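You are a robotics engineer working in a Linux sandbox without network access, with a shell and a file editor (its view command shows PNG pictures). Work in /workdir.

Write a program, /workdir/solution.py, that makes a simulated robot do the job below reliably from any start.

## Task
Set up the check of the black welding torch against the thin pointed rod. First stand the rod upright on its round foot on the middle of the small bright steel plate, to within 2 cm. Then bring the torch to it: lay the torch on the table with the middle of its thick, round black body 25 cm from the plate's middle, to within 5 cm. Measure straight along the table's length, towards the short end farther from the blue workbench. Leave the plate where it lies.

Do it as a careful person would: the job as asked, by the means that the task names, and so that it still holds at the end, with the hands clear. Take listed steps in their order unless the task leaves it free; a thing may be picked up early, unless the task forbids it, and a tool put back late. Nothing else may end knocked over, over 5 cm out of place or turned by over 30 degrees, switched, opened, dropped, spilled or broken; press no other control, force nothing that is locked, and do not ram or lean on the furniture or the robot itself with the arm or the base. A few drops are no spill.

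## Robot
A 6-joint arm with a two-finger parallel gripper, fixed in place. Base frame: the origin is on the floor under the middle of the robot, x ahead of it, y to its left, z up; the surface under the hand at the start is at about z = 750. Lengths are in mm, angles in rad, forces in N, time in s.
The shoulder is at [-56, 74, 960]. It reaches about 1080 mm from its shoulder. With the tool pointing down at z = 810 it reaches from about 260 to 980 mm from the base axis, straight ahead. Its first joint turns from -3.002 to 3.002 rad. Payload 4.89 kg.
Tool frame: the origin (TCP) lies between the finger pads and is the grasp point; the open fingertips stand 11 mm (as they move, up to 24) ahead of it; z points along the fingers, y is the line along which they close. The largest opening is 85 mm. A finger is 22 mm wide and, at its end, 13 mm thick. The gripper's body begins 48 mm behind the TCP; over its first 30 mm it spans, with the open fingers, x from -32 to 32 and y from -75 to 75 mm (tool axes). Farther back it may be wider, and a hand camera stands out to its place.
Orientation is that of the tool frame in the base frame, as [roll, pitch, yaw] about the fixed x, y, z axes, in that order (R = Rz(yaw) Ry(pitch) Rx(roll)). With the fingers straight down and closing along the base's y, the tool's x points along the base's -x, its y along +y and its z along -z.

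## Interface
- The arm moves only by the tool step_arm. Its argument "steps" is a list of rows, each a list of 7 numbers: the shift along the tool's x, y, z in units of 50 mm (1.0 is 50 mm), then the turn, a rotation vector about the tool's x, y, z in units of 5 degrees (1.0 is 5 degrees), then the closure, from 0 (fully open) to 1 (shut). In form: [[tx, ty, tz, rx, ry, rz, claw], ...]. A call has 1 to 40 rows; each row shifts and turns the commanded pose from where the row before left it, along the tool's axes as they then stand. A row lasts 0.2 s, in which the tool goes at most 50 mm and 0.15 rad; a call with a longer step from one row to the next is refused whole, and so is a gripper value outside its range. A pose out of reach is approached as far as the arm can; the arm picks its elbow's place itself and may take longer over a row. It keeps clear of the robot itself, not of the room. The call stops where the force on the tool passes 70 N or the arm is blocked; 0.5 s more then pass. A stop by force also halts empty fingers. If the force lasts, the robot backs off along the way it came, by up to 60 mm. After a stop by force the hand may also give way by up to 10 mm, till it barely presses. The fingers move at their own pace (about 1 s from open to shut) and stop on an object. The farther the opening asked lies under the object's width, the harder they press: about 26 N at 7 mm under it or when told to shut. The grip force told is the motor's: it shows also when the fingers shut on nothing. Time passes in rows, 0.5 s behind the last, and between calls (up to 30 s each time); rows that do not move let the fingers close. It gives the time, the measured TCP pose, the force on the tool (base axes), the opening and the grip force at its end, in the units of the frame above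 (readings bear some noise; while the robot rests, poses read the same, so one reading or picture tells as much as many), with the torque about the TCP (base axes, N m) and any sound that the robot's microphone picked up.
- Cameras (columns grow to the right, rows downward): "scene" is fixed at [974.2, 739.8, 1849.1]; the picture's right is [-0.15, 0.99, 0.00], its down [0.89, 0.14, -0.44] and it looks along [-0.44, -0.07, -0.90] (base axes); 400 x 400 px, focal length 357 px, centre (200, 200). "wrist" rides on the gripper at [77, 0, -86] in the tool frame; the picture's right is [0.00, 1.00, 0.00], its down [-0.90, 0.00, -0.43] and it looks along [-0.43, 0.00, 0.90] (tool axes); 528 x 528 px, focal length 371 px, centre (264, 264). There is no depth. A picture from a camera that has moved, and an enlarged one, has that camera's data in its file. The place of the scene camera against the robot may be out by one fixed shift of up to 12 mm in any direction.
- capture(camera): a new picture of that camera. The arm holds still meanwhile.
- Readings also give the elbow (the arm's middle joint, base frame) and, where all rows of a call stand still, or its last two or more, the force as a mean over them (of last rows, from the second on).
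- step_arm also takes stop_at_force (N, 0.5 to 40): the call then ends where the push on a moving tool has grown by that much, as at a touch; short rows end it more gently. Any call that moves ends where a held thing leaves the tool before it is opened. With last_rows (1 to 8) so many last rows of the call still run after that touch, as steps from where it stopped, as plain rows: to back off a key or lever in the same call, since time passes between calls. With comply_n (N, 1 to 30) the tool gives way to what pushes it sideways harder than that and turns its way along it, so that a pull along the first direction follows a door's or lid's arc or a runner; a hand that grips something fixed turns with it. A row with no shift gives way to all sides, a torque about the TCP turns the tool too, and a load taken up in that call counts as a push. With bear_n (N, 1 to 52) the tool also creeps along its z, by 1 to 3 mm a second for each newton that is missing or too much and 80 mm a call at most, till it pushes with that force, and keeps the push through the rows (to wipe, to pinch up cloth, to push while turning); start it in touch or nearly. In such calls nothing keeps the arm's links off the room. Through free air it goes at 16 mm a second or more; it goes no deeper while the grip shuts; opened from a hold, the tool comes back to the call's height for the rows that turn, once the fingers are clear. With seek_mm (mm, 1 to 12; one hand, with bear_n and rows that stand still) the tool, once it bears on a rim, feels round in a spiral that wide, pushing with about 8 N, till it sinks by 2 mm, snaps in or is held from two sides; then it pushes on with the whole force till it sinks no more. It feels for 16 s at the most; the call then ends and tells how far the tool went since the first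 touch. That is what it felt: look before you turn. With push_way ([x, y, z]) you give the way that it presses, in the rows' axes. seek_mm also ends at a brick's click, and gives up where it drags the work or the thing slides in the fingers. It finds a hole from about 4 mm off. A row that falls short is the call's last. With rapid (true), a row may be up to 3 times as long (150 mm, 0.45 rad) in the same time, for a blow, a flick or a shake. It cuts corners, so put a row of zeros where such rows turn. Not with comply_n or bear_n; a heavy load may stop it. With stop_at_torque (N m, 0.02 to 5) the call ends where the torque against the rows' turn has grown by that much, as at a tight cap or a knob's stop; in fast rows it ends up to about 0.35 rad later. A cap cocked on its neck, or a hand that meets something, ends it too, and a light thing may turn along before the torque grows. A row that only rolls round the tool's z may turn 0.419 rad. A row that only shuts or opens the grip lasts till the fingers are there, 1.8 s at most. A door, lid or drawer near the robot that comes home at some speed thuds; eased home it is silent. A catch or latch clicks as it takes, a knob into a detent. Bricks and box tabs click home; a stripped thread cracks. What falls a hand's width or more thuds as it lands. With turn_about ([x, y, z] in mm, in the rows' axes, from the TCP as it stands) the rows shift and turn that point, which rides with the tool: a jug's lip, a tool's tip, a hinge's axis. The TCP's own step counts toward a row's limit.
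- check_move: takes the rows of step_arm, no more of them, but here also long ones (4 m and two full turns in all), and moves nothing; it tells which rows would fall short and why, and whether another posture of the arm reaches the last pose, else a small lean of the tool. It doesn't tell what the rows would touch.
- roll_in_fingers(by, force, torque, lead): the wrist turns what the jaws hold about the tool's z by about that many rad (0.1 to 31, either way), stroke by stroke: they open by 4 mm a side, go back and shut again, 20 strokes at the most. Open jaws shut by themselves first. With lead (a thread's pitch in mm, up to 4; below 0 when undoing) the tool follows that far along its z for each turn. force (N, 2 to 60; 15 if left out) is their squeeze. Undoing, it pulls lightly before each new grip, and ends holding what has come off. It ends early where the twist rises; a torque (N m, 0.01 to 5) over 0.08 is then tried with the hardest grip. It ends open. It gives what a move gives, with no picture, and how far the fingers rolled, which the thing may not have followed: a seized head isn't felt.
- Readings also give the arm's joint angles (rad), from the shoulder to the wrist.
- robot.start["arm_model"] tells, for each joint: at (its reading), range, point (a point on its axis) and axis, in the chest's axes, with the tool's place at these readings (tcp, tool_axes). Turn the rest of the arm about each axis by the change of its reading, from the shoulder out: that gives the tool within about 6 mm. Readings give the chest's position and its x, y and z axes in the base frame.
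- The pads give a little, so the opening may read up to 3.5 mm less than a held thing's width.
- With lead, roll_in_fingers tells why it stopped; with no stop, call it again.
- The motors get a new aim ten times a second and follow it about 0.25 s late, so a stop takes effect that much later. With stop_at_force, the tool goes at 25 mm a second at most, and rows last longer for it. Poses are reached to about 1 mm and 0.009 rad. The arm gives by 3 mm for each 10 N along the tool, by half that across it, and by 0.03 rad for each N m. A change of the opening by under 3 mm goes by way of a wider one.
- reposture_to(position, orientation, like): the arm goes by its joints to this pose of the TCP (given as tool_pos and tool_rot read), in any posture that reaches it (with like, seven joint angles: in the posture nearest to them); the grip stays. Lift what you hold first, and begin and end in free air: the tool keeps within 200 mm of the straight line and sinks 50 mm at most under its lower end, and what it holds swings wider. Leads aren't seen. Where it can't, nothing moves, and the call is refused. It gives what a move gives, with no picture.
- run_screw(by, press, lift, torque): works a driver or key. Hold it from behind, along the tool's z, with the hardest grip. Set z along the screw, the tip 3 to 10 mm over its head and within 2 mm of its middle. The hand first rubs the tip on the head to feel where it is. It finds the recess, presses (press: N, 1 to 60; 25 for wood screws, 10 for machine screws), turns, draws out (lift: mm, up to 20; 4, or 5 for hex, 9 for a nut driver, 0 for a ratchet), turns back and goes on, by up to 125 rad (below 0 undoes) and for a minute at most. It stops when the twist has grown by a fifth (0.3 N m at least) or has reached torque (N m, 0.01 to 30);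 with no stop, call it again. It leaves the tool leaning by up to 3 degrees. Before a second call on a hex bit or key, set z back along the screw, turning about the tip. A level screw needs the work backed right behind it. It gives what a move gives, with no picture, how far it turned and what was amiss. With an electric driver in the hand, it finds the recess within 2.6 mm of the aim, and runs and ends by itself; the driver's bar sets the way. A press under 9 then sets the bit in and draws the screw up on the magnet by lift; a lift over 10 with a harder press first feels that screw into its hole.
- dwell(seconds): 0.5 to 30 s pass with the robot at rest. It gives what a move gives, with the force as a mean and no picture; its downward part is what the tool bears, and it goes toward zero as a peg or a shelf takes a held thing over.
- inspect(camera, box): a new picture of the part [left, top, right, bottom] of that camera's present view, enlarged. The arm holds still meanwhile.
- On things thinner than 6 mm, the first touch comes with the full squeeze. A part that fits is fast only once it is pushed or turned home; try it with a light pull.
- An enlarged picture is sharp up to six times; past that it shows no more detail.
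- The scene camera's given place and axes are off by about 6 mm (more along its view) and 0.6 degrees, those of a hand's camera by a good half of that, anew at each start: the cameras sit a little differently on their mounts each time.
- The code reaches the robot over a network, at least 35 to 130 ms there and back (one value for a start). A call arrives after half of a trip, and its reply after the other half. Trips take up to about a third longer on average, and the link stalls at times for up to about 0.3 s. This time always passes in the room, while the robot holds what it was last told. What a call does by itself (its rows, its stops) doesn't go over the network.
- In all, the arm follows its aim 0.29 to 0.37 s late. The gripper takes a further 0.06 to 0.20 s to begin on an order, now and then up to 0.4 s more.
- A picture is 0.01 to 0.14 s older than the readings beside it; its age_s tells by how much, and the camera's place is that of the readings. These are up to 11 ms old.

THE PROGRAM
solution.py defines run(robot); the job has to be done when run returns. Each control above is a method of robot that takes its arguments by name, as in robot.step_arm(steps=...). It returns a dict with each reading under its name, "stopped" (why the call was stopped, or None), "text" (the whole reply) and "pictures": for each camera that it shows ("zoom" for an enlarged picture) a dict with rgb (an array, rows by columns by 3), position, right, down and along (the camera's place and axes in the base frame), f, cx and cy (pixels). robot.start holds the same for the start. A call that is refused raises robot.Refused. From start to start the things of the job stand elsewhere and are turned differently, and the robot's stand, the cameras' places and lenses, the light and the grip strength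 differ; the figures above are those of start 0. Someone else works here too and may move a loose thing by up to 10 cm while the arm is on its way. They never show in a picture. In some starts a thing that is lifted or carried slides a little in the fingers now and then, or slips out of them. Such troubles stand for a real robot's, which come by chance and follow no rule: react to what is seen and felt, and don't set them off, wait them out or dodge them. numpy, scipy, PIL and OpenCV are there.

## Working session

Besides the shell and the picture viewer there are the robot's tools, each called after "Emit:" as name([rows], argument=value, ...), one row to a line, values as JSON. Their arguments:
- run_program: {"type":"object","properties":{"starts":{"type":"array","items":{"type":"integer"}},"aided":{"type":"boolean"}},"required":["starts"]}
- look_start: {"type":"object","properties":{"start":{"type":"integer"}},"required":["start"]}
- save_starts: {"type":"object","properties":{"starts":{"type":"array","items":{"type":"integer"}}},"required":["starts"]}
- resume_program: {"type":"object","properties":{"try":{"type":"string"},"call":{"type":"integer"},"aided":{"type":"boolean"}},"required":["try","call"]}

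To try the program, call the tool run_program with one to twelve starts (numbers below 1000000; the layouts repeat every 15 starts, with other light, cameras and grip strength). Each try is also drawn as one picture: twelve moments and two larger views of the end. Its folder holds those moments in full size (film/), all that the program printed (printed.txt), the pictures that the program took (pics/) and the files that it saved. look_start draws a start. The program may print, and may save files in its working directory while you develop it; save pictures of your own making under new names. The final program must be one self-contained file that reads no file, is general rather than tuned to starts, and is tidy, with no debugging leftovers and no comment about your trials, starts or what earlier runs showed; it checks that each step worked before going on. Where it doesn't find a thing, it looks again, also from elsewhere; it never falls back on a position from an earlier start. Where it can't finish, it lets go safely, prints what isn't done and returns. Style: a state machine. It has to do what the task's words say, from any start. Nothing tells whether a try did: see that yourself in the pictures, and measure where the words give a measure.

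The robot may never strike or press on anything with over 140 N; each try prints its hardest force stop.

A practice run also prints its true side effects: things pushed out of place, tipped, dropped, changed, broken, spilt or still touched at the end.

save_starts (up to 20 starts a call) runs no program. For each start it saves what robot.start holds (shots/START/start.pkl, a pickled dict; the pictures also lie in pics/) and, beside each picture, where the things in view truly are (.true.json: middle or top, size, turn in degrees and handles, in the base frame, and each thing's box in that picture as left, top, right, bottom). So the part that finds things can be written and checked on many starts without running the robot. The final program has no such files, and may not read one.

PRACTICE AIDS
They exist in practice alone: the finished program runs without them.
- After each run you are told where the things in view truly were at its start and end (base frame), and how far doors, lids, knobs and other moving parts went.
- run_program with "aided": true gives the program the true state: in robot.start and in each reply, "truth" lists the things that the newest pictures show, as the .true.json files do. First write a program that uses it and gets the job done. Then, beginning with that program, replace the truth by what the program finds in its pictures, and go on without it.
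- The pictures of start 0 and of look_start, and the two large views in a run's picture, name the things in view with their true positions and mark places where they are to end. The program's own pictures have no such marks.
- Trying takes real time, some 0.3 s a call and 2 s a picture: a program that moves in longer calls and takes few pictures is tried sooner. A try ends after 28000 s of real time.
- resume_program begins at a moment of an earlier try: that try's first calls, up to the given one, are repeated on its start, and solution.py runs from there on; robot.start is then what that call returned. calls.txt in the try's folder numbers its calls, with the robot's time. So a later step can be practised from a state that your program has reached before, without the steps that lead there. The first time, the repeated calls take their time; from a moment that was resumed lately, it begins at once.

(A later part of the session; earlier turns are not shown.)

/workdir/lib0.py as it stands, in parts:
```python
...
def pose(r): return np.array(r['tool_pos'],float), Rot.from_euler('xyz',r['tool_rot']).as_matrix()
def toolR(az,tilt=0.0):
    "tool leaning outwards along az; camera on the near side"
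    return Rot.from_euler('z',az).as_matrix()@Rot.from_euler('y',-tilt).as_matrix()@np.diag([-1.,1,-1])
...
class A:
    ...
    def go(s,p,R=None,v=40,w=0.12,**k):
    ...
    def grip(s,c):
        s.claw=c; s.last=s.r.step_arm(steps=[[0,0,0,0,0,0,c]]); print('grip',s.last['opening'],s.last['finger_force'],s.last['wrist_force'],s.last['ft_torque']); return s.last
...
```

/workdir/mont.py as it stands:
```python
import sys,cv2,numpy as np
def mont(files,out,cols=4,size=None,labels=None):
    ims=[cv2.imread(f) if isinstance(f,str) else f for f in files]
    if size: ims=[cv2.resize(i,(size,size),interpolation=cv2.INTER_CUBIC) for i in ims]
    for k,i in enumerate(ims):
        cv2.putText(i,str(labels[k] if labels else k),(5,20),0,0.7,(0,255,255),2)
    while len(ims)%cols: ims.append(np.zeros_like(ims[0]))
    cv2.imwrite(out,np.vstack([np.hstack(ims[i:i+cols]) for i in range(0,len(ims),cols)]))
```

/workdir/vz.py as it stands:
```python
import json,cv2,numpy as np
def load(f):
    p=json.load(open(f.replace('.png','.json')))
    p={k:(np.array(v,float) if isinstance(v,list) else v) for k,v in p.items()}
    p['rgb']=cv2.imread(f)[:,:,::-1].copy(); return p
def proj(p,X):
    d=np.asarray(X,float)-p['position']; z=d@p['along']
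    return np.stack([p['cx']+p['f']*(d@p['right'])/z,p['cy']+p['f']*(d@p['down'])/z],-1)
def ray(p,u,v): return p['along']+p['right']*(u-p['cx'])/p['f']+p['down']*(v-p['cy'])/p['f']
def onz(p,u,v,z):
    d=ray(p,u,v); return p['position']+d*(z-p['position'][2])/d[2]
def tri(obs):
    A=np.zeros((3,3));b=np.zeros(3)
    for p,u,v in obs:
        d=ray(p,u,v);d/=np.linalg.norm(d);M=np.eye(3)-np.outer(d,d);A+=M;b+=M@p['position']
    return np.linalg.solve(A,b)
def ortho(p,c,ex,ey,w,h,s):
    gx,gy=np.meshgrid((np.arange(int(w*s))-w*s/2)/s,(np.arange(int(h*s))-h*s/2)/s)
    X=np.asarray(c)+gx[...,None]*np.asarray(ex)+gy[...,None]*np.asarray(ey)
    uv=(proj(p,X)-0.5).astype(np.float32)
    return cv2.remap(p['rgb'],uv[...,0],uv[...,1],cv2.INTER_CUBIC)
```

View /workdir/v/a.png

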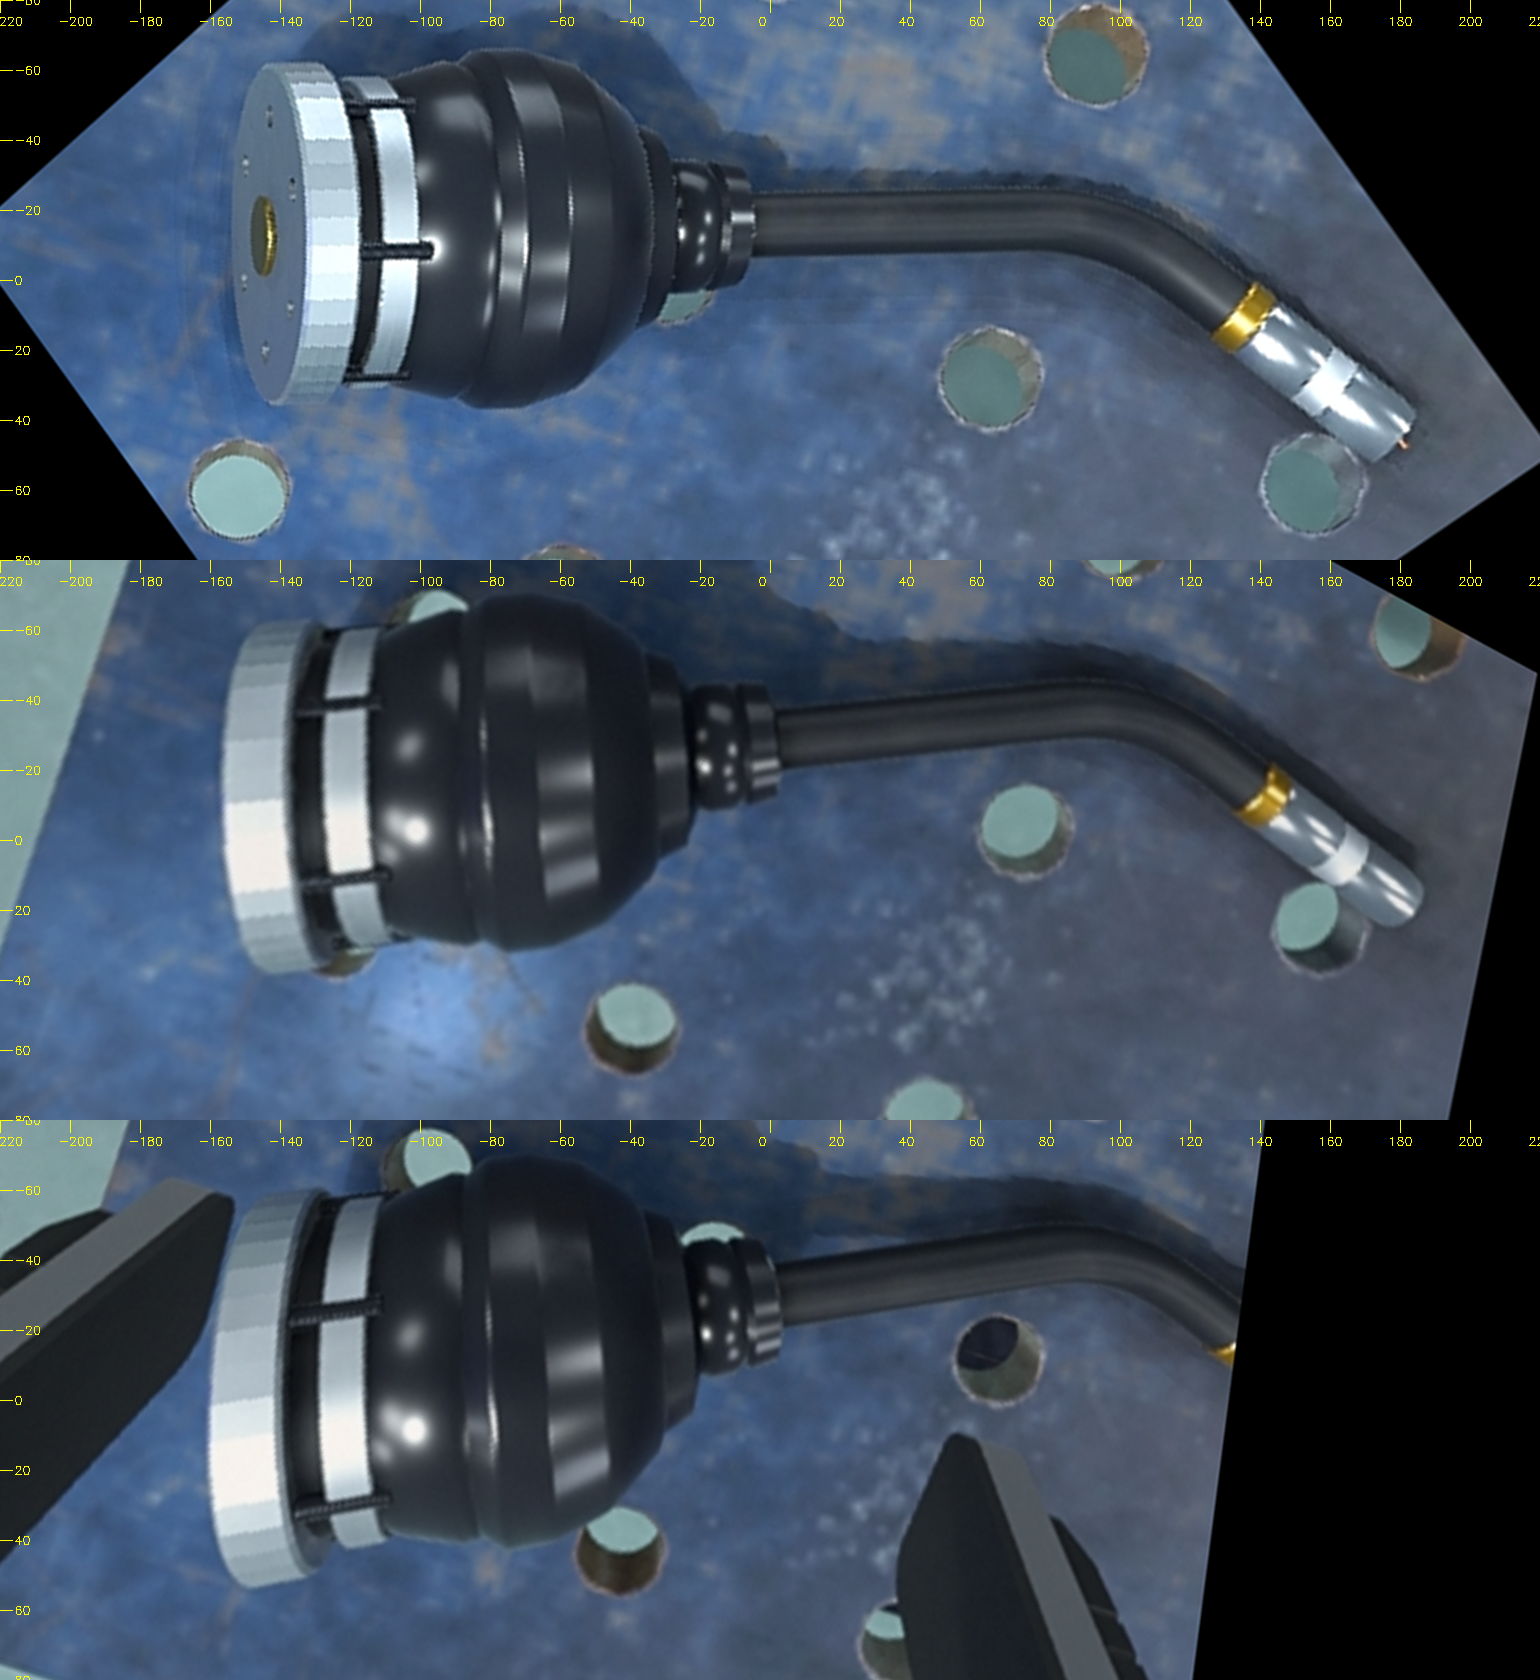

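Emit:
look_start(start=5)

```text
clock: 0.0
tool_pos: [-118.9, 570.7, 1047.7]
tool_rot: [3.142, 0.0, 3.141]
wrist_force: [0.6, -0.7, -0.2]
ft_torque: [0.03, 0.01, -0.01]
opening: 85.3
finger_force: 0.0
joint angles: [1.649, 0.237, 0.0, 1.548, 1.785, 1.571, 1.649]
elbow: [47.7, 97.8, 1371.5]
chest position: [-0.1, -0.0, 960.0]
chest axes: [[1.0, 0.0, 0.0], [0.0, 1.0, 0.0], [0.0, 0.0, 1.0]]
pictures: runs/004_start5/pics/000_scene.png, runs/004_start5/pics/000_wrist.png
```

Emit:
look_start(start=6)

```text
clock: 0.0
tool_pos: [305.3, 361.8, 1058.5]
tool_rot: [3.141, 0.0, -3.14]
wrist_force: [-0.4, -0.7, -0.5]
ft_torque: [0.01, 0.01, -0.02]
opening: 85.2
finger_force: 0.2
joint angles: [0.663, -0.161, 0.0, 1.934, 1.773, 1.571, 0.661]
elbow: [4.0, -35.0, 1377.0]
chest position: [0.1, 0.1, 960.0]
chest axes: [[1.0, 0.0004, 0.0], [-0.0004, 1.0, 0.0], [0.0, 0.0, 1.0]]
pictures: runs/005_start6/pics/000_scene.png, runs/005_start6/pics/000_wrist.png
```

Emit:
look_start(start=12)

```text
clock: 0.0
tool_pos: [532.4, 153.6, 1062.9]
tool_rot: [-3.141, 0.0, 3.142]
wrist_force: [-0.7, 0.0, -0.3]
ft_torque: [0.03, 0.0, -0.03]
opening: 85.3
finger_force: 0.1
joint angles: [0.042, -0.012, 0.0, 1.789, 1.777, 1.571, 0.042]
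elbow: [51.4, 6.8, 1383.6]
chest position: [-0.1, -0.1, 960.0]
chest axes: [[1.0, -0.0002, 0.0], [0.0002, 1.0, 0.0], [0.0, 0.0, 1.0]]
pictures: runs/006_start12/pics/000_scene.png, runs/006_start12/pics/000_wrist.png
```

Emit:
look_start(start=2)

```text
clock: 0.0
tool_pos: [423.5, 263.6, 1013.2]
tool_rot: [-3.141, 0.0, 3.141]
wrist_force: [0.1, -0.2, 0.9]
ft_torque: [0.0, 0.01, 0.06]
opening: 85.1
finger_force: 0.1
joint angles: [0.325, -0.099, 0.0, 2.002, 1.902, 1.571, 0.325]
elbow: [16.5, -6.1, 1382.7]
chest position: [-0.1, 0.0, 960.0]
chest axes: [[1.0, 0.0, 0.0], [0.0, 1.0, 0.0], [0.0, 0.0, 1.0]]
pictures: runs/007_start2/pics/000_scene.png, runs/007_start2/pics/000_wrist.png
```

```bash
cd /workdir; python3 -c "
from mont import *
mont(['runs/004_start5/pics/000_scene.png','runs/005_start6/pics/000_scene.png','runs/006_start12/pics/000_scene.png','runs/007_start2/pics/000_scene.png'],'v/a.png',2,800,[5,6,12,2])"
```

```text
(no output)
```

View /workdir/v/a.png

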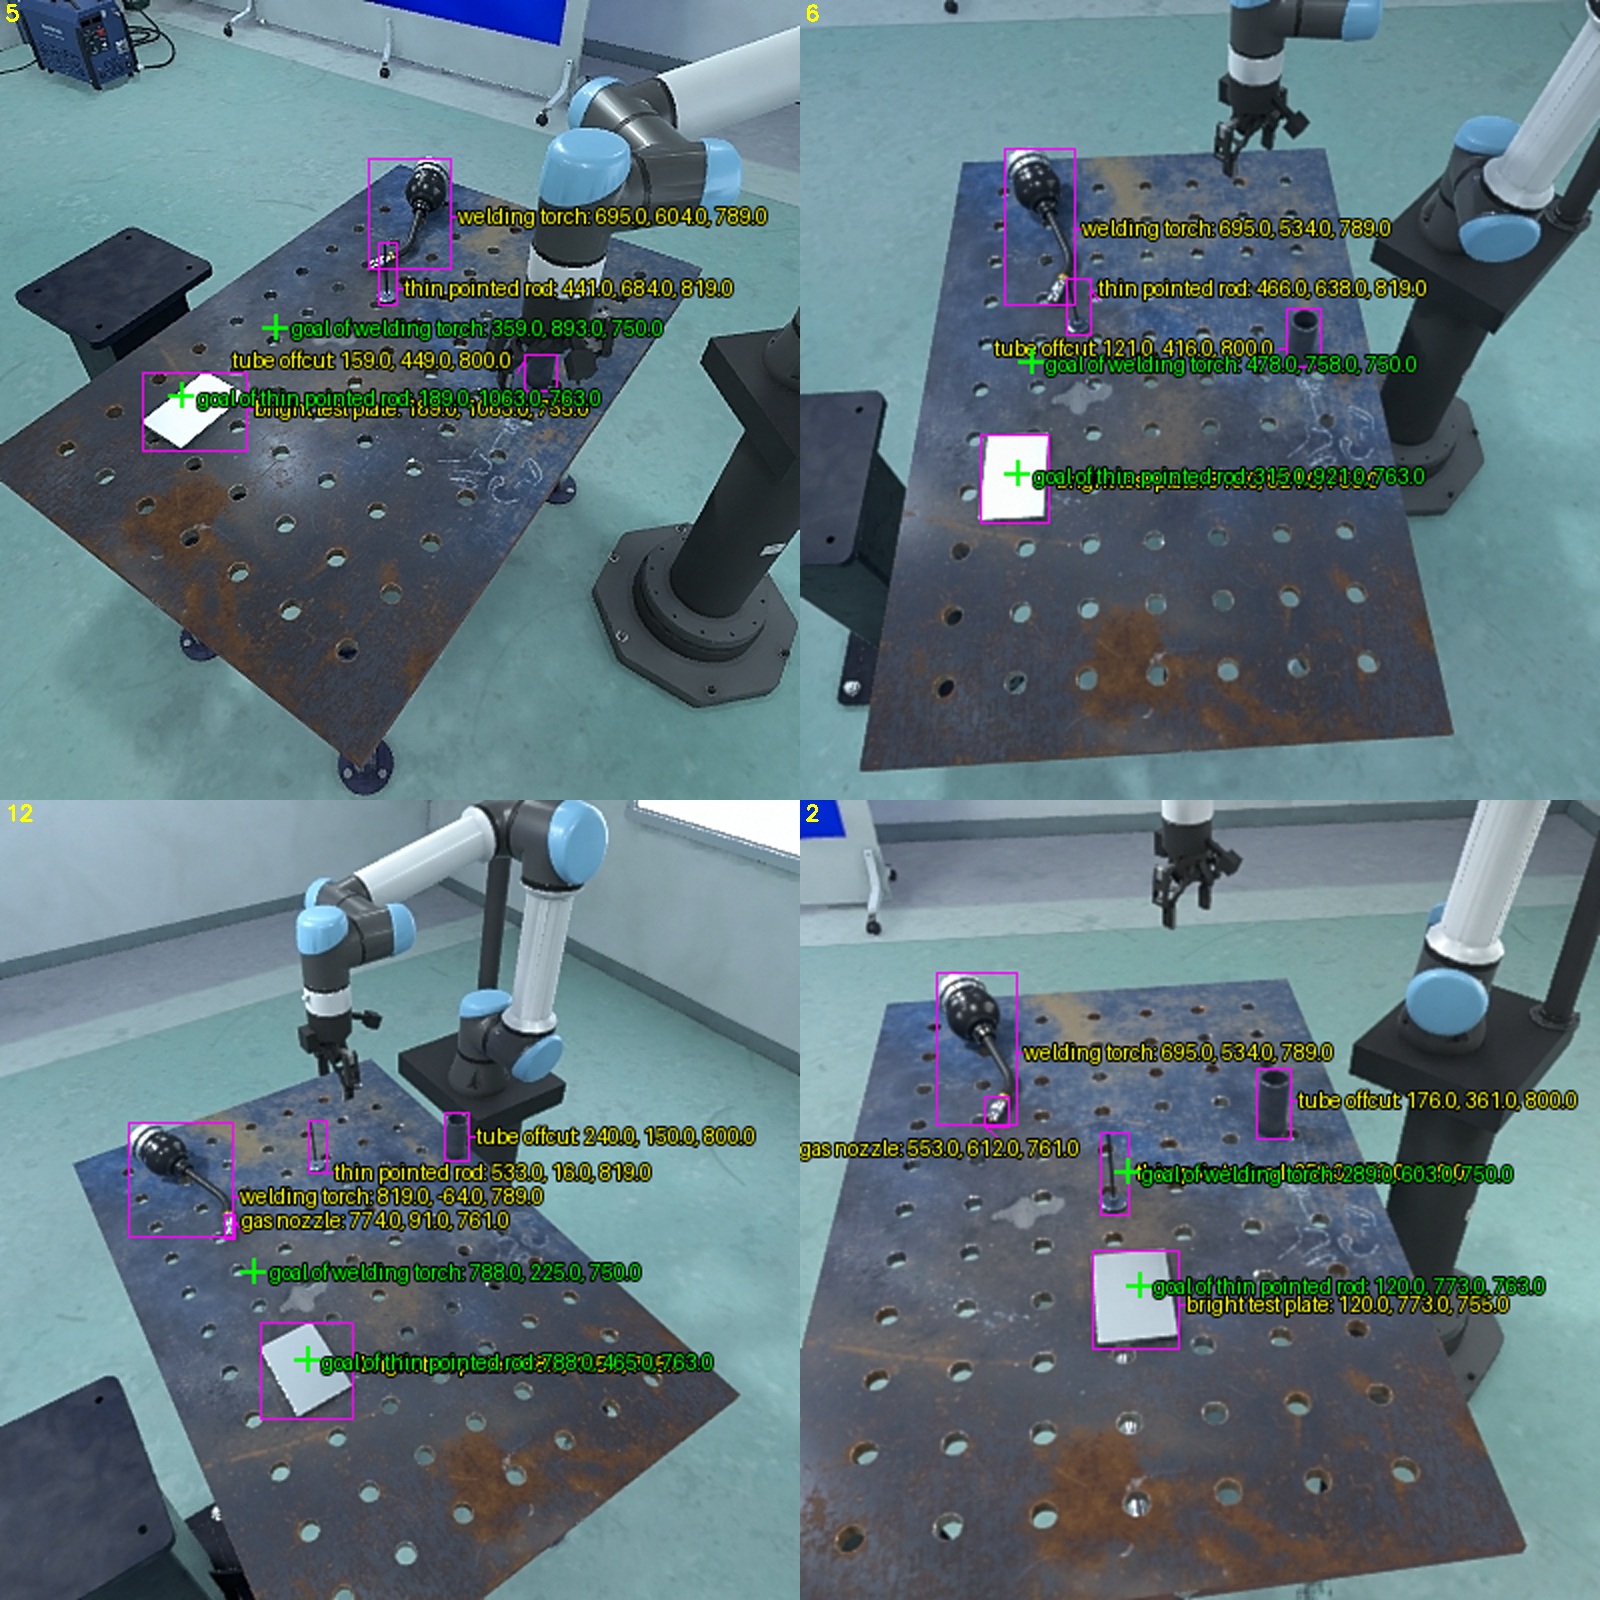

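```bash
cd /workdir; python3 -c "
from vz import *
d='runs/003_start0/pics/'
P=[load(d+n+'.png') for n in ['001_zoom','007_wrist','009_wrist']]
a=np.radians(153); ex=np.array([np.cos(a),np.sin(a),0]); ey=np.array([ex[1],-ex[0],0]); c=np.array([700,590,797])
for p in P: print(np.round([(p['position']-c)@ex,(p['position']-c)@ey,p['position'][2]-797]))
def T(l):
    return tri([(p,*proj(p,c+ex*x+ey*y)) for p,(x,y) in zip(P,l) if x is not None])
for nm,l in dict(collar=[(-16,-16),(-10,-27),(-10,-27)],body=[(-76,-15),(-72,-19.5),(-72,-14.5)],flange=[(-135,-13),(-143,-12),(-145,-5)],neck80=[(80,-17),(87,-38),(87,-42)],brass=[(136,10),(141,-13),(None,0)]).items():
    X=T(l); print(nm,np.round(X,1),np.round([(X-c)@ex,(X-c)@ey]))
"

```

```text
[-176.  258. 1052.]
[ 12. -95. 347.]
[ -23. -135.  254.]
collar [700.3 566.  778.8] [-11. -21.]
body [758.4 542.3 793.9] [-74. -16.]
flange [816.8 516.9 809.2] [-137.  -12.]
neck80 [601.8 606.9 761.2] [ 95. -30.]
brass [562.1 658.3 750.8] [154.  -2.]
```

```bash
cd /workdir; cat lib0.py > solution.py; cat >> solution.py <<'E'
def run(robot):
    a=A(robot)
    def show():
        r=robot.capture(camera='scene')
        for t in r['truth']: print('    ',t['name'],t.get('centre'),t.get('yaw'),t.get('tilt'),t.get('foot_top_z'))
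    def still(n=4):
        r=robot.dwell(seconds=1.0); print('dwell',r['wrist_force'],r['ft_torque'],r['opening'],r['finger_force'],r['tool_pos'],r['tool_rot']); a.last=r
    h=np.radians(157.3); u=np.array([np.cos(h),np.sin(h),0])
    R=toolR(h-np.pi,np.radians(13))
    g=np.array([700.3,566,780])+u*3
    a.go([450,450,1050])
    a.go(g-R[:,2]*200,R)
    robot.capture(camera='wrist')
    a.claw=0.2
    a.go(g-R[:,2]*80,R)
    robot.capture(camera='wrist')
    a.go(g,R,v=10,stop_at_force=8)
    still()
    robot.capture(camera='wrist')
    a.grip(1.0); print(a.last['text'])
    still()
    robot.capture(camera='wrist')
    a.go(g+[0,0,40],R,v=5)
    still(); show()
    robot.capture(camera='wrist')
    robot.inspect(camera='scene',box=[110,200,230,320])
    R2=toolR(np.radians(0),np.radians(13))
    a.go([450,780,820],R2,v=20)
    still(); show()
    robot.capture(camera='wrist')
    a.go([450,780,770],R2,v=2,stop_at_force=5); print(a.last['text'])
    still(); show()
    a.grip(0.2)
    still(); show()
    p,_=pose(a.last)
    a.go(p-R2[:,2]*150,R2,v=20)
    robot.capture(camera='wrist'); show()
E
```

```text
(no output)
```

Emit:
run_program(starts=[0], aided=true)

```text
start 0: the program ran to its end; ended at 36 s after 29 calls; force stops 0; side effects: none; picture: runs/008_start0/film.png
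truly, at the start (base frame, mm): thin pointed rod middle [390.0, 683.0, 819.0], turned -45.0 degrees; bright test plate middle [209.0, 1025.0, 755.0], turned -45.0 degrees; welding torch middle [695.0, 604.0, 789.0], turned 26.0 degrees; welding table top top [283.0, 707.0, 750.0], turned -45.0 degrees; tube offcut middle [223.0, 435.0, 800.0], turned -45.0 degrees
truly, at the end (base frame, mm): thin pointed rod middle [390.0, 683.0, 819.0], turned -45.0 degrees; bright test plate middle [209.0, 1025.0, 755.0], turned -45.0 degrees; welding torch middle [416.0, 812.0, 787.0], turned 50.0 degrees; welding table top top [283.0, 707.0, 750.0], turned -45.0 degrees; gas nozzle middle [255.0, 827.0, 761.0], turned 50.0 degrees; tube offcut middle [223.0, 435.0, 800.0], turned -45.0 degrees
0, 886.0] 46.0 72 [869.0, 904.0]
     tube offcut [223.0, 435.0, 800.0] -45.0 0 [750.0, 850.0]
STOP stopped in row 4: the force on the tool changed by as much as was asked; the commanded pose now lies on the row's line, as far along as the tool got
go [450 780 770] err [-1.  -1.2 48.6] 0.0026 F [-1.0, -0.9, -8.6] [0.01, 0.21, -0.02] op 36.1 25.9 q [1.007, 1.045, 0.0, 0.866, 2.035, 1.765, 0.997] t 27.6 []
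clock: 27.6
tool_pos: [449.0, 778.8, 818.6]
tool_rot: [-3.142, 0.229, 3.14]
wrist_force: [-1.0, -0.9, -8.6]
ft_torque: [0.01, 0.21, -0.02]
opening: 36.1
finger_force: 25.9
joint angles: [1.007, 1.045, 0.0, 0.866, 2.035, 1.765, 0.997]
elbow: [250.7, 315.7, 1172.4]
joints allow a turn about the tool's z of: [1.92, -4.014]
chest position: [0.2, 0.1, 959.9]
chest axes: [[1.0, 0.0, -0.0001], [0.0, 1.0, -0.0002], [0.0001, 0.0002, 1.0]]
stopped in row 4: the force on the tool changed by as much as was asked; the commanded pose now lies on the row's line, as far along as the tool got
dwell [-4.2, -1.5, -6.3] [-0.07, 0.19, -0.14] 36.1 25.6 [449.2, 778.6, 818.7] [-3.14, 0.232, -3.138]
     thin pointed rod [390.0, 683.0, 819.0] -45.0 0 [750.0, 887.0]
     bright test plate [209.0, 1025.0, 755.0] -45.0 0 [750.0, 760.0]
     welding torch [436.0, 814.0, 838.0] 46.0 73 [736.0, 941.0]
     welding table top None -45.0 None None
     gas nozzle [280.0, 833.0, 884.0] 46.0 73 [866.0, 902.0]
     tube offcut [223.0, 435.0, 800.0] -45.0 0 [750.0, 850.0]
grip 68.3 0.2 [0.4, 1.4, 0.9] [0.01, 0.01, 0.02]
dwell [-0.1, -0.4, 0.0] [-0.06, -0.01, 0.03] 68.3 0.1 [449.2, 778.3, 818.8] [-3.14, 0.23, -3.137]
     thin pointed rod [390.0, 683.0, 819.0] -45.0 0 [750.0, 887.0]
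     bright test plate [209.0, 1025.0, 755.0] -45.0 0 [750.0, 760.0]
     welding torch [416.0, 812.0, 787.0] 50.0 93 [709.0, 866.0]
     welding table top None -45.0 None None
     gas nozzle [255.0, 827.0, 761.0] 50.0 93 [748.0, 774.0]
     tube offcut [223.0, 435.0, 800.0] -45.0 0 [750.0, 850.0]
go [415. 778. 965.] err [ 0.3 -0.1 -1.1] 0.008 F [-0.5, -0.4, 0.8] [0.01, -0.02, -0.02] op 68.3 0.0 q [1.042, 0.902, 0.0, 0.761, 1.784, 1.772, 1.033] t 35.5 []
     thin pointed rod [390.0, 683.0, 819.0] -45.0 0 [750.0, 887.0]
     bright test plate [209.0, 1025.0, 755.0] -45.0 0 [750.0, 760.0]
     welding torch [416.0, 812.0, 787.0] 50.0 93 [709.0, 866.0]
     welding table top None -45.0 None None
     gas nozzle [255.0, 827.0, 761.0] 50.0 93 [748.0, 774.0]
     tube offcut [223.0, 435.0, 800.0] -45.0 0 [750.0, 850.0]
```

```bash
cd /workdir; grep -v -e tube -e 'table top' -e 'test plate' -e 'pointed rod' runs/008_start0/printed.txt | cut -c1-220 | head -48; python3 -c "
from mont import *
import glob
f=sorted(glob.glob('runs/008_start0/pics/*.png'))
f=[x for x in f if '000_' not in x and 'scene' not in x];print(f)
mont(f,'v/a.png',4,450)"
```

```text
go [ 450  450 1050] err [-0.7 -0.2 -0.7] 0.0032 F [0.1, 0.5, -0.2] [0.01, -0.02, -0.03] op 85.3 0.0 q [0.63, 0.23, 0.0, 1.552, 1.78, 1.569, 0.628] t 2.2 []
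go [656. 585. 975.] err [0.5 1.2 0.2] 0.0055 F [0.9, 0.2, -0.9] [0.0, 0.0, -0.01] op 85.3 0.0 q [0.674, 0.843, 0.0, 0.834, 1.784, 1.773, 1.061] t 4.3 []
go [681. 574. 858.] err [1.7 2.1 1.9] 0.0094 F [0.4, 0.7, -0.4] [-0.02, 0.0, 0.0] op 68.2 0.1 q [0.644, 0.944, 0.0, 0.955, 2.025, 1.766, 1.03] t 6.1 []
go [698. 567. 780.] err [-1.1 -1.7 -1.3] 0.0048 F [-0.3, 0.0, -1.2] [0.0, -0.01, 0.0] op 68.2 0.1 q [0.621, 1.04, 0.0, 0.986, 2.147, 1.759, 1.009] t 10.3 []
dwell [-1.0, 0.1, 0.2] [-0.04, 0.03, -0.02] 68.2 0.0 [696.3, 565.6, 778.9] [3.138, 0.224, 2.743]
grip 36.1 26.3 [-0.3, 2.3, 0.6] [-0.01, -0.03, 0.05]
clock: 13.6
tool_pos: [696.4, 565.3, 779.4]
tool_rot: [-3.14, 0.227, 2.747]
wrist_force: [-0.3, 2.3, 0.6]
mean force: [0.21, 1.35, 0.61]
ft_torque: [-0.01, -0.03, 0.05]
opening: 36.1
finger_force: 26.3
joint angles: [0.623, 1.04, 0.0, 0.983, 2.143, 1.765, 1.007]
elbow: [354.1, 219.2, 1174.1]
joints allow a turn about the tool's z of: [1.92, -4.014]
chest position: [0.1, -0.1, 959.9]
chest axes: [[1.0, 0.0, 0.0], [0.0, 1.0, 0.0], [0.0, 0.0, 1.0]]
dwell [0.0, 3.6, 0.9] [-0.01, 0.04, 0.06] 36.1 26.0 [696.4, 565.3, 779.4] [-3.14, 0.227, 2.747]
go [698. 567. 820.] err [ 0.6 -0.1 -1.3] 0.008 F [0.6, -0.6, -9.5] [0.04, 0.23, -0.08] op 36.1 26.1 q [0.623, 1.004, 0.0, 0.946, 2.061, 1.759, 1.011] t 18.0 []
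dwell [1.3, -1.2, -9.5] [0.04, 0.23, -0.05] 36.1 26.0 [698.1, 567.0, 818.8] [-3.138, 0.22, 2.744]
     welding torch [700.0, 604.0, 838.0] 24.0 73 [736.0, 940.0]
     gas nozzle [563.0, 683.0, 884.0] 24.0 73 [866.0, 901.0]
go [450 780 820] err [-0.4 -1.1 -0.4] 0.0035 F [2.1, -2.4, -9.1] [-0.12, -0.08, -0.24] op 36.1 25.8 q [1.007, 1.045, 0.0, 0.862, 2.033, 1.766, 0.997] t 24.3 []
dwell [2.5, -2.9, -8.0] [-0.13, 0.05, -0.18] 36.1 25.7 [449.5, 778.9, 819.6] [-3.142, 0.23, 3.14]
     welding torch [437.0, 814.0, 839.0] 46.0 72 [735.0, 943.0]
     gas nozzle [281.0, 833.0, 886.0] 46.0 72 [869.0, 904.0]
STOP stopped in row 4: the force on the tool changed by as much as was asked; the commanded pose now lies on the row's line, as far along as the tool got
go [450 780 770] err [-1.  -1.2 48.6] 0.0026 F [-1.0, -0.9, -8.6] [0.01, 0.21, -0.02] op 36.1 25.9 q [1.007, 1.045, 0.0, 0.866, 2.035, 1.765, 0.997] t 27.6 []
clock: 27.6
tool_pos: [449.0, 778.8, 818.6]
tool_rot: [-3.142, 0.229, 3.14]
wrist_force: [-1.0, -0.9, -8.6]
ft_torque: [0.01, 0.21, -0.02]
opening: 36.1
finger_force: 25.9
joint angles: [1.007, 1.045, 0.0, 0.866, 2.035, 1.765, 0.997]
elbow: [250.7, 315.7, 1172.4]
joints allow a turn about the tool's z of: [1.92, -4.014]
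chest position: [0.2, 0.1, 959.9]
chest axes: [[1.0, 0.0, -0.0001], [0.0, 1.0, -0.0002], [0.0001, 0.0002, 1.0]]
stopped in row 4: the force on the tool changed by as much as was asked; the commanded pose now lies on the row's line, as far along as the tool got
dwell [-4.2, -1.5, -6.3] [-0.07, 0.19, -0.14] 36.1 25.6 [449.2, 778.6, 818.7] [-3.14, 0.232, -3.138]
     welding torch [436.0, 814.0, 838.0] 46.0 73 [736.0, 941.0]
     gas nozzle [280.0, 833.0, 884.0] 46.0 73 [866.0, 902.0]
grip 68.3 0.2 [0.4, 1.4, 0.9] [0.01, 0.01, 0.02]
dwell [-0.1, -0.4, 0.0] [-0.06, -0.01, 0.03] 68.3 0.1 [449.2, 778.3, 818.8] [-3.14, 0.23, -3.137]
['runs/008_start0/pics/003_wrist.png', 'runs/008_start0/pics/006_wrist.png', 'runs/008_start0/pics/010_wrist.png', 'runs/008_start0/pics/013_wrist.png', 'runs/008_start0/pics/018_wrist.png', 'runs/008_start0/pics/019_zoom.png', 'runs/008_start0/pics/024_wrist.png', 'runs/008_start0/pics/032_wrist.png']
```

View /workdir/v/a.png

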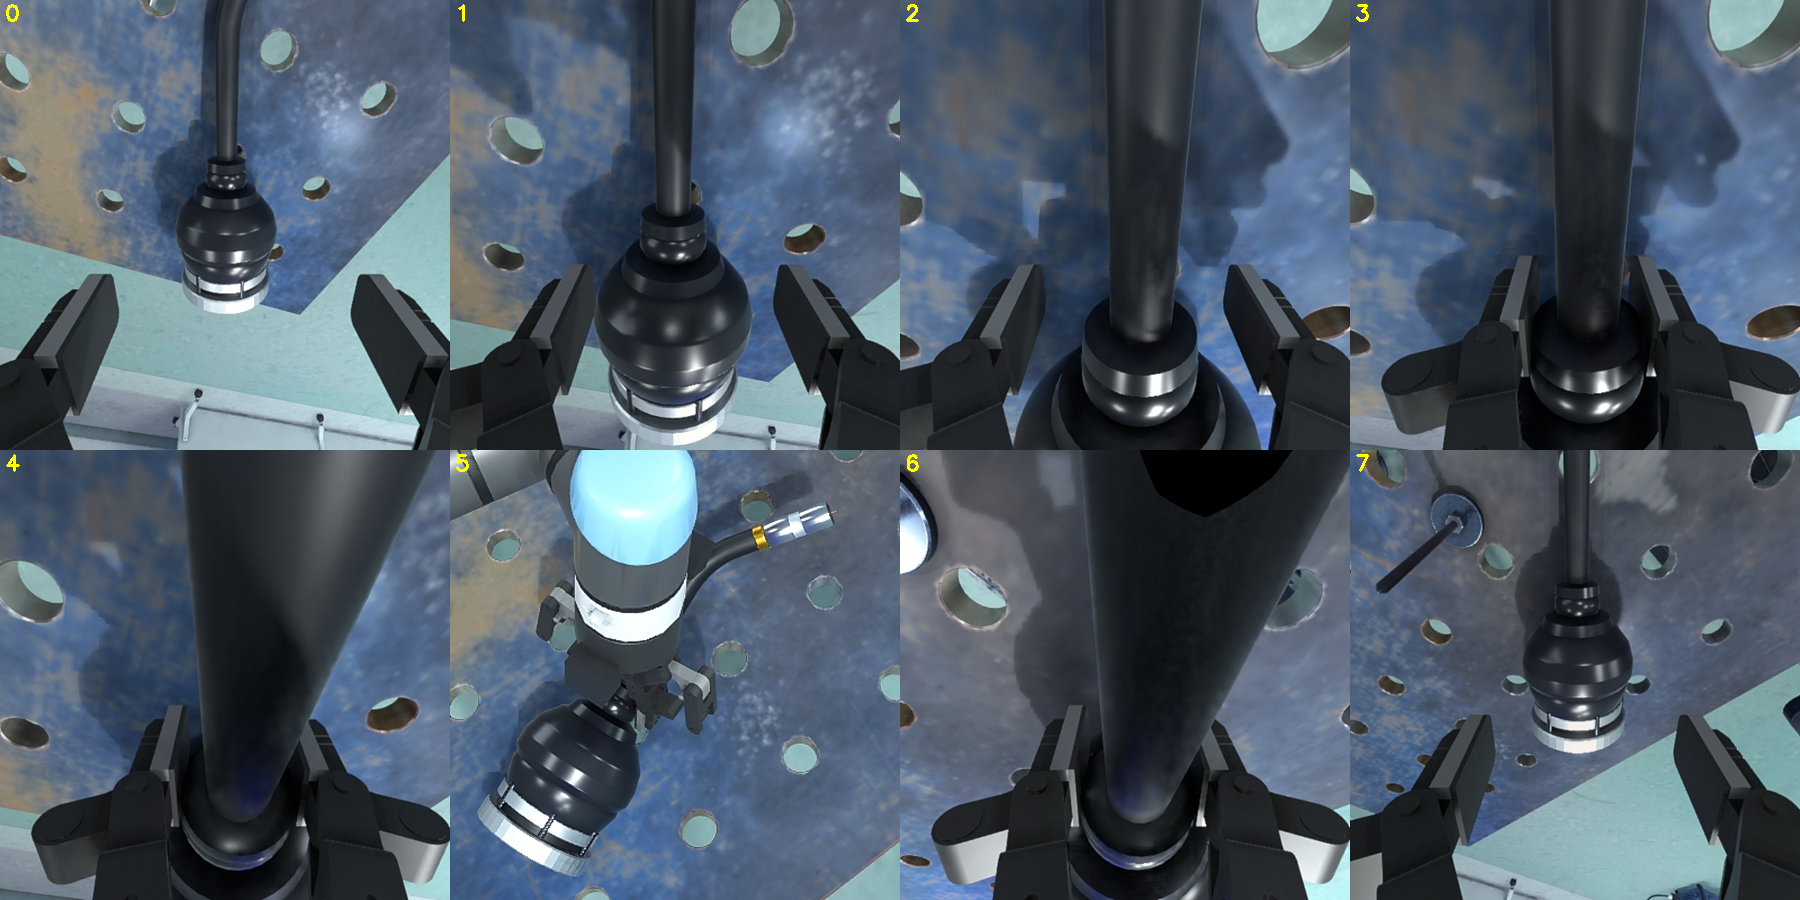

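```bash
cd /workdir; cat lib0.py > solution.py; cat >> solution.py <<'E'
def run(robot):
    a=A(robot)
    def show():
        r=robot.capture(camera='scene')
        for t in r['truth']:
            if 'torch' in t['name'] or 'nozzle' in t['name']: print('    ',t['name'],t.get('centre'),t.get('yaw'),t.get('tilt'),t.get('foot_top_z'))
    def still(n=4):
        r=robot.dwell(seconds=1.0); print('dwell',r['mean force'],r['ft_torque'],r['opening'],r['finger_force'],r['tool_pos'],r['tool_rot']); a.last=r
    h=np.radians(157.3); u=np.array([np.cos(h),np.sin(h),0])
    a.go([450,450,1050])
    a.go([550,500,1050],toolR(np.radians(70),0))
    for tilt in (35,55):
        R=toolR(h,np.radians(-tilt))
        g=np.array([700.3,566,780])+u*(8 if tilt<40 else 11)
        a.go(g-R[:,2]*150+[0,0,60],R)
        robot.capture(camera='wrist')
        a.claw=0.3
        a.go(g-R[:,2]*30+[0,0,50],R)
        a.go(g,R,v=10,stop_at_force=8)
        a.go(g,R,v=10)
        still()
        robot.capture(camera='wrist')
        a.grip(1.0)
        still()
        for dz in (15,30,50,80):
            a.go(g+[0,0,dz],R,v=5)
            still(); show()
        robot.capture(camera='wrist')
        robot.inspect(camera='scene',box=[110,200,230,320])
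        robot.dwell(seconds=10); still(); show()
        for dz in (50,30,15,5,0):
            a.go(g+[0,0,dz],R,v=5)
            still()
        show()
        a.grip(0.3)
        still(); show()
        a.go(g-R[:,2]*30+[0,0,100],R,v=20)
E
```

```text
(no output)
```

Emit:
run_program(starts=[0], aided=true)

```text
start 0: the program ran to its end; ended at 137 s after 84 calls; force stops 0; side effects: none; picture: runs/009_start0/film.png
truly, at the start (base frame, mm): thin pointed rod middle [390.0, 683.0, 819.0], turned -45.0 degrees; bright test plate middle [209.0, 1025.0, 755.0], turned -45.0 degrees; welding torch middle [695.0, 604.0, 789.0], turned 26.0 degrees; welding table top top [283.0, 707.0, 750.0], turned -45.0 degrees; tube offcut middle [223.0, 435.0, 800.0], turned -45.0 degrees
truly, at the end (base frame, mm): thin pointed rod middle [390.0, 683.0, 819.0], turned -45.0 degrees; bright test plate middle [209.0, 1025.0, 755.0], turned -45.0 degrees; welding torch middle [695.0, 606.0, 789.0], turned 27.0 degrees; welding table top top [283.0, 707.0, 750.0], turned -45.0 degrees; gas nozzle middle [553.0, 683.0, 761.0], turned 27.0 degrees
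0]
go [690. 570. 860.] err [-0.7  0.2  0.7] 0.0042 F [1.0, -0.1, -12.6] [0.26, 0.75, 0.02] op 34.5 26.0 q [0.796, 1.033, 0.0, 1.152, 2.676, 2.436, -2.183] t 98.7 []
dwell [0.05, -0.21, -12.8] [0.28, 0.74, 0.02] 34.5 26.9 [689.6, 570.5, 860.7] [-3.141, -0.962, -0.395]
     welding torch [697.0, 605.0, 872.0] 26.0 89 [800.0, 943.0]
     gas nozzle [553.0, 683.0, 855.0] 26.0 89 [843.0, 867.0]
dwell [0.02, 0.32, -12.94] [0.28, 0.73, -0.02] 34.5 25.6 [689.6, 570.5, 860.6] [-3.141, -0.962, -0.395]
     welding torch [697.0, 605.0, 872.0] 26.0 89 [800.0, 943.0]
     gas nozzle [553.0, 683.0, 855.0] 26.0 89 [843.0, 867.0]
go [690. 570. 830.] err [1.  0.3 0.5] 0.0042 F [1.0, 0.2, -12.6] [0.32, 0.78, -0.01] op 34.5 25.3 q [0.794, 1.08, 0.0, 1.143, 2.714, 2.431, -2.183] t 115.4 []
dwell [0.04, -0.3, -12.94] [0.29, 0.78, 0.0] 34.5 26.1 [691.2, 570.5, 830.4] [-3.14, -0.958, -0.394]
go [690. 570. 810.] err [0.3 0.7 0.4] 0.0093 F [1.0, -0.5, -11.7] [0.27, 0.74, -0.01] op 34.5 25.0 q [0.794, 1.11, 0.0, 1.133, 2.719, 2.433, -2.166] t 118.8 []
dwell [-0.39, -0.03, -12.8] [0.33, 0.76, -0.01] 34.5 26.1 [690.3, 570.4, 810.2] [-3.14, -0.953, -0.405]
go [690. 570. 795.] err [-0.4 -0.3 -0.6] 0.0043 F [-0.5, -0.4, -12.7] [0.28, 0.75, 0.01] op 34.5 25.8 q [0.794, 1.136, 0.0, 1.136, 2.766, 2.435, -2.183] t 122.1 []
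dwell [-0.05, 0.15, -12.74] [0.24, 0.72, 0.0] 34.5 25.2 [689.8, 570.0, 794.5] [-3.138, -0.962, -0.396]
go [690. 570. 785.] err [ 0.6  0.1 -0.4] 0.0043 F [0.0, 0.4, -13.4] [0.3, 0.75, 0.02] op 34.5 26.1 q [0.794, 1.155, 0.0, 1.126, 2.775, 2.435, -2.185] t 124.9 []
dwell [0.18, -0.18, -12.81] [0.25, 0.73, 0.0] 34.5 25.7 [690.7, 569.8, 785.0] [-3.138, -0.962, -0.396]
go [690. 570. 780.] err [0.7 0.6 2.4] 0.0178 F [2.2, 0.1, -6.6] [0.16, 0.24, 0.06] op 34.5 25.8 q [0.798, 1.168, 0.0, 1.114, 2.775, 2.454, -2.18] t 127.8 []
dwell [2.14, 0.22, -5.91] [0.09, 0.13, 0.07] 34.5 26.0 [690.7, 570.8, 782.1] [3.138, -0.981, -0.398]
     welding torch [698.0, 605.0, 793.0] 26.0 90 [723.0, 863.0]
     gas nozzle [555.0, 684.0, 773.0] 26.0 90 [762.0, 785.0]
grip 60.1 0.0 [-1.0, 0.9, -0.7] [0.01, -0.01, -0.02]
dwell [0.12, -0.16, 0.09] [0.0, -0.02, 0.01] 60.1 0.1 [690.4, 570.7, 780.9] [3.131, -0.962, -0.394]
     welding torch [695.0, 606.0, 789.0] 27.0 92 [709.0, 868.0]
     gas nozzle [553.0, 683.0, 761.0] 27.0 92 [748.0, 773.0]
go [667. 580. 897.] err [-0.4 -0.2 -0. ] 0.0075 F [0.1, 0.1, 0.1] [-0.02, -0.04, -0.02] op 60.1 0.0 q [0.824, 0.963, 0.0, 1.178, 2.606, 2.445, -2.145] t 136.6 []
```

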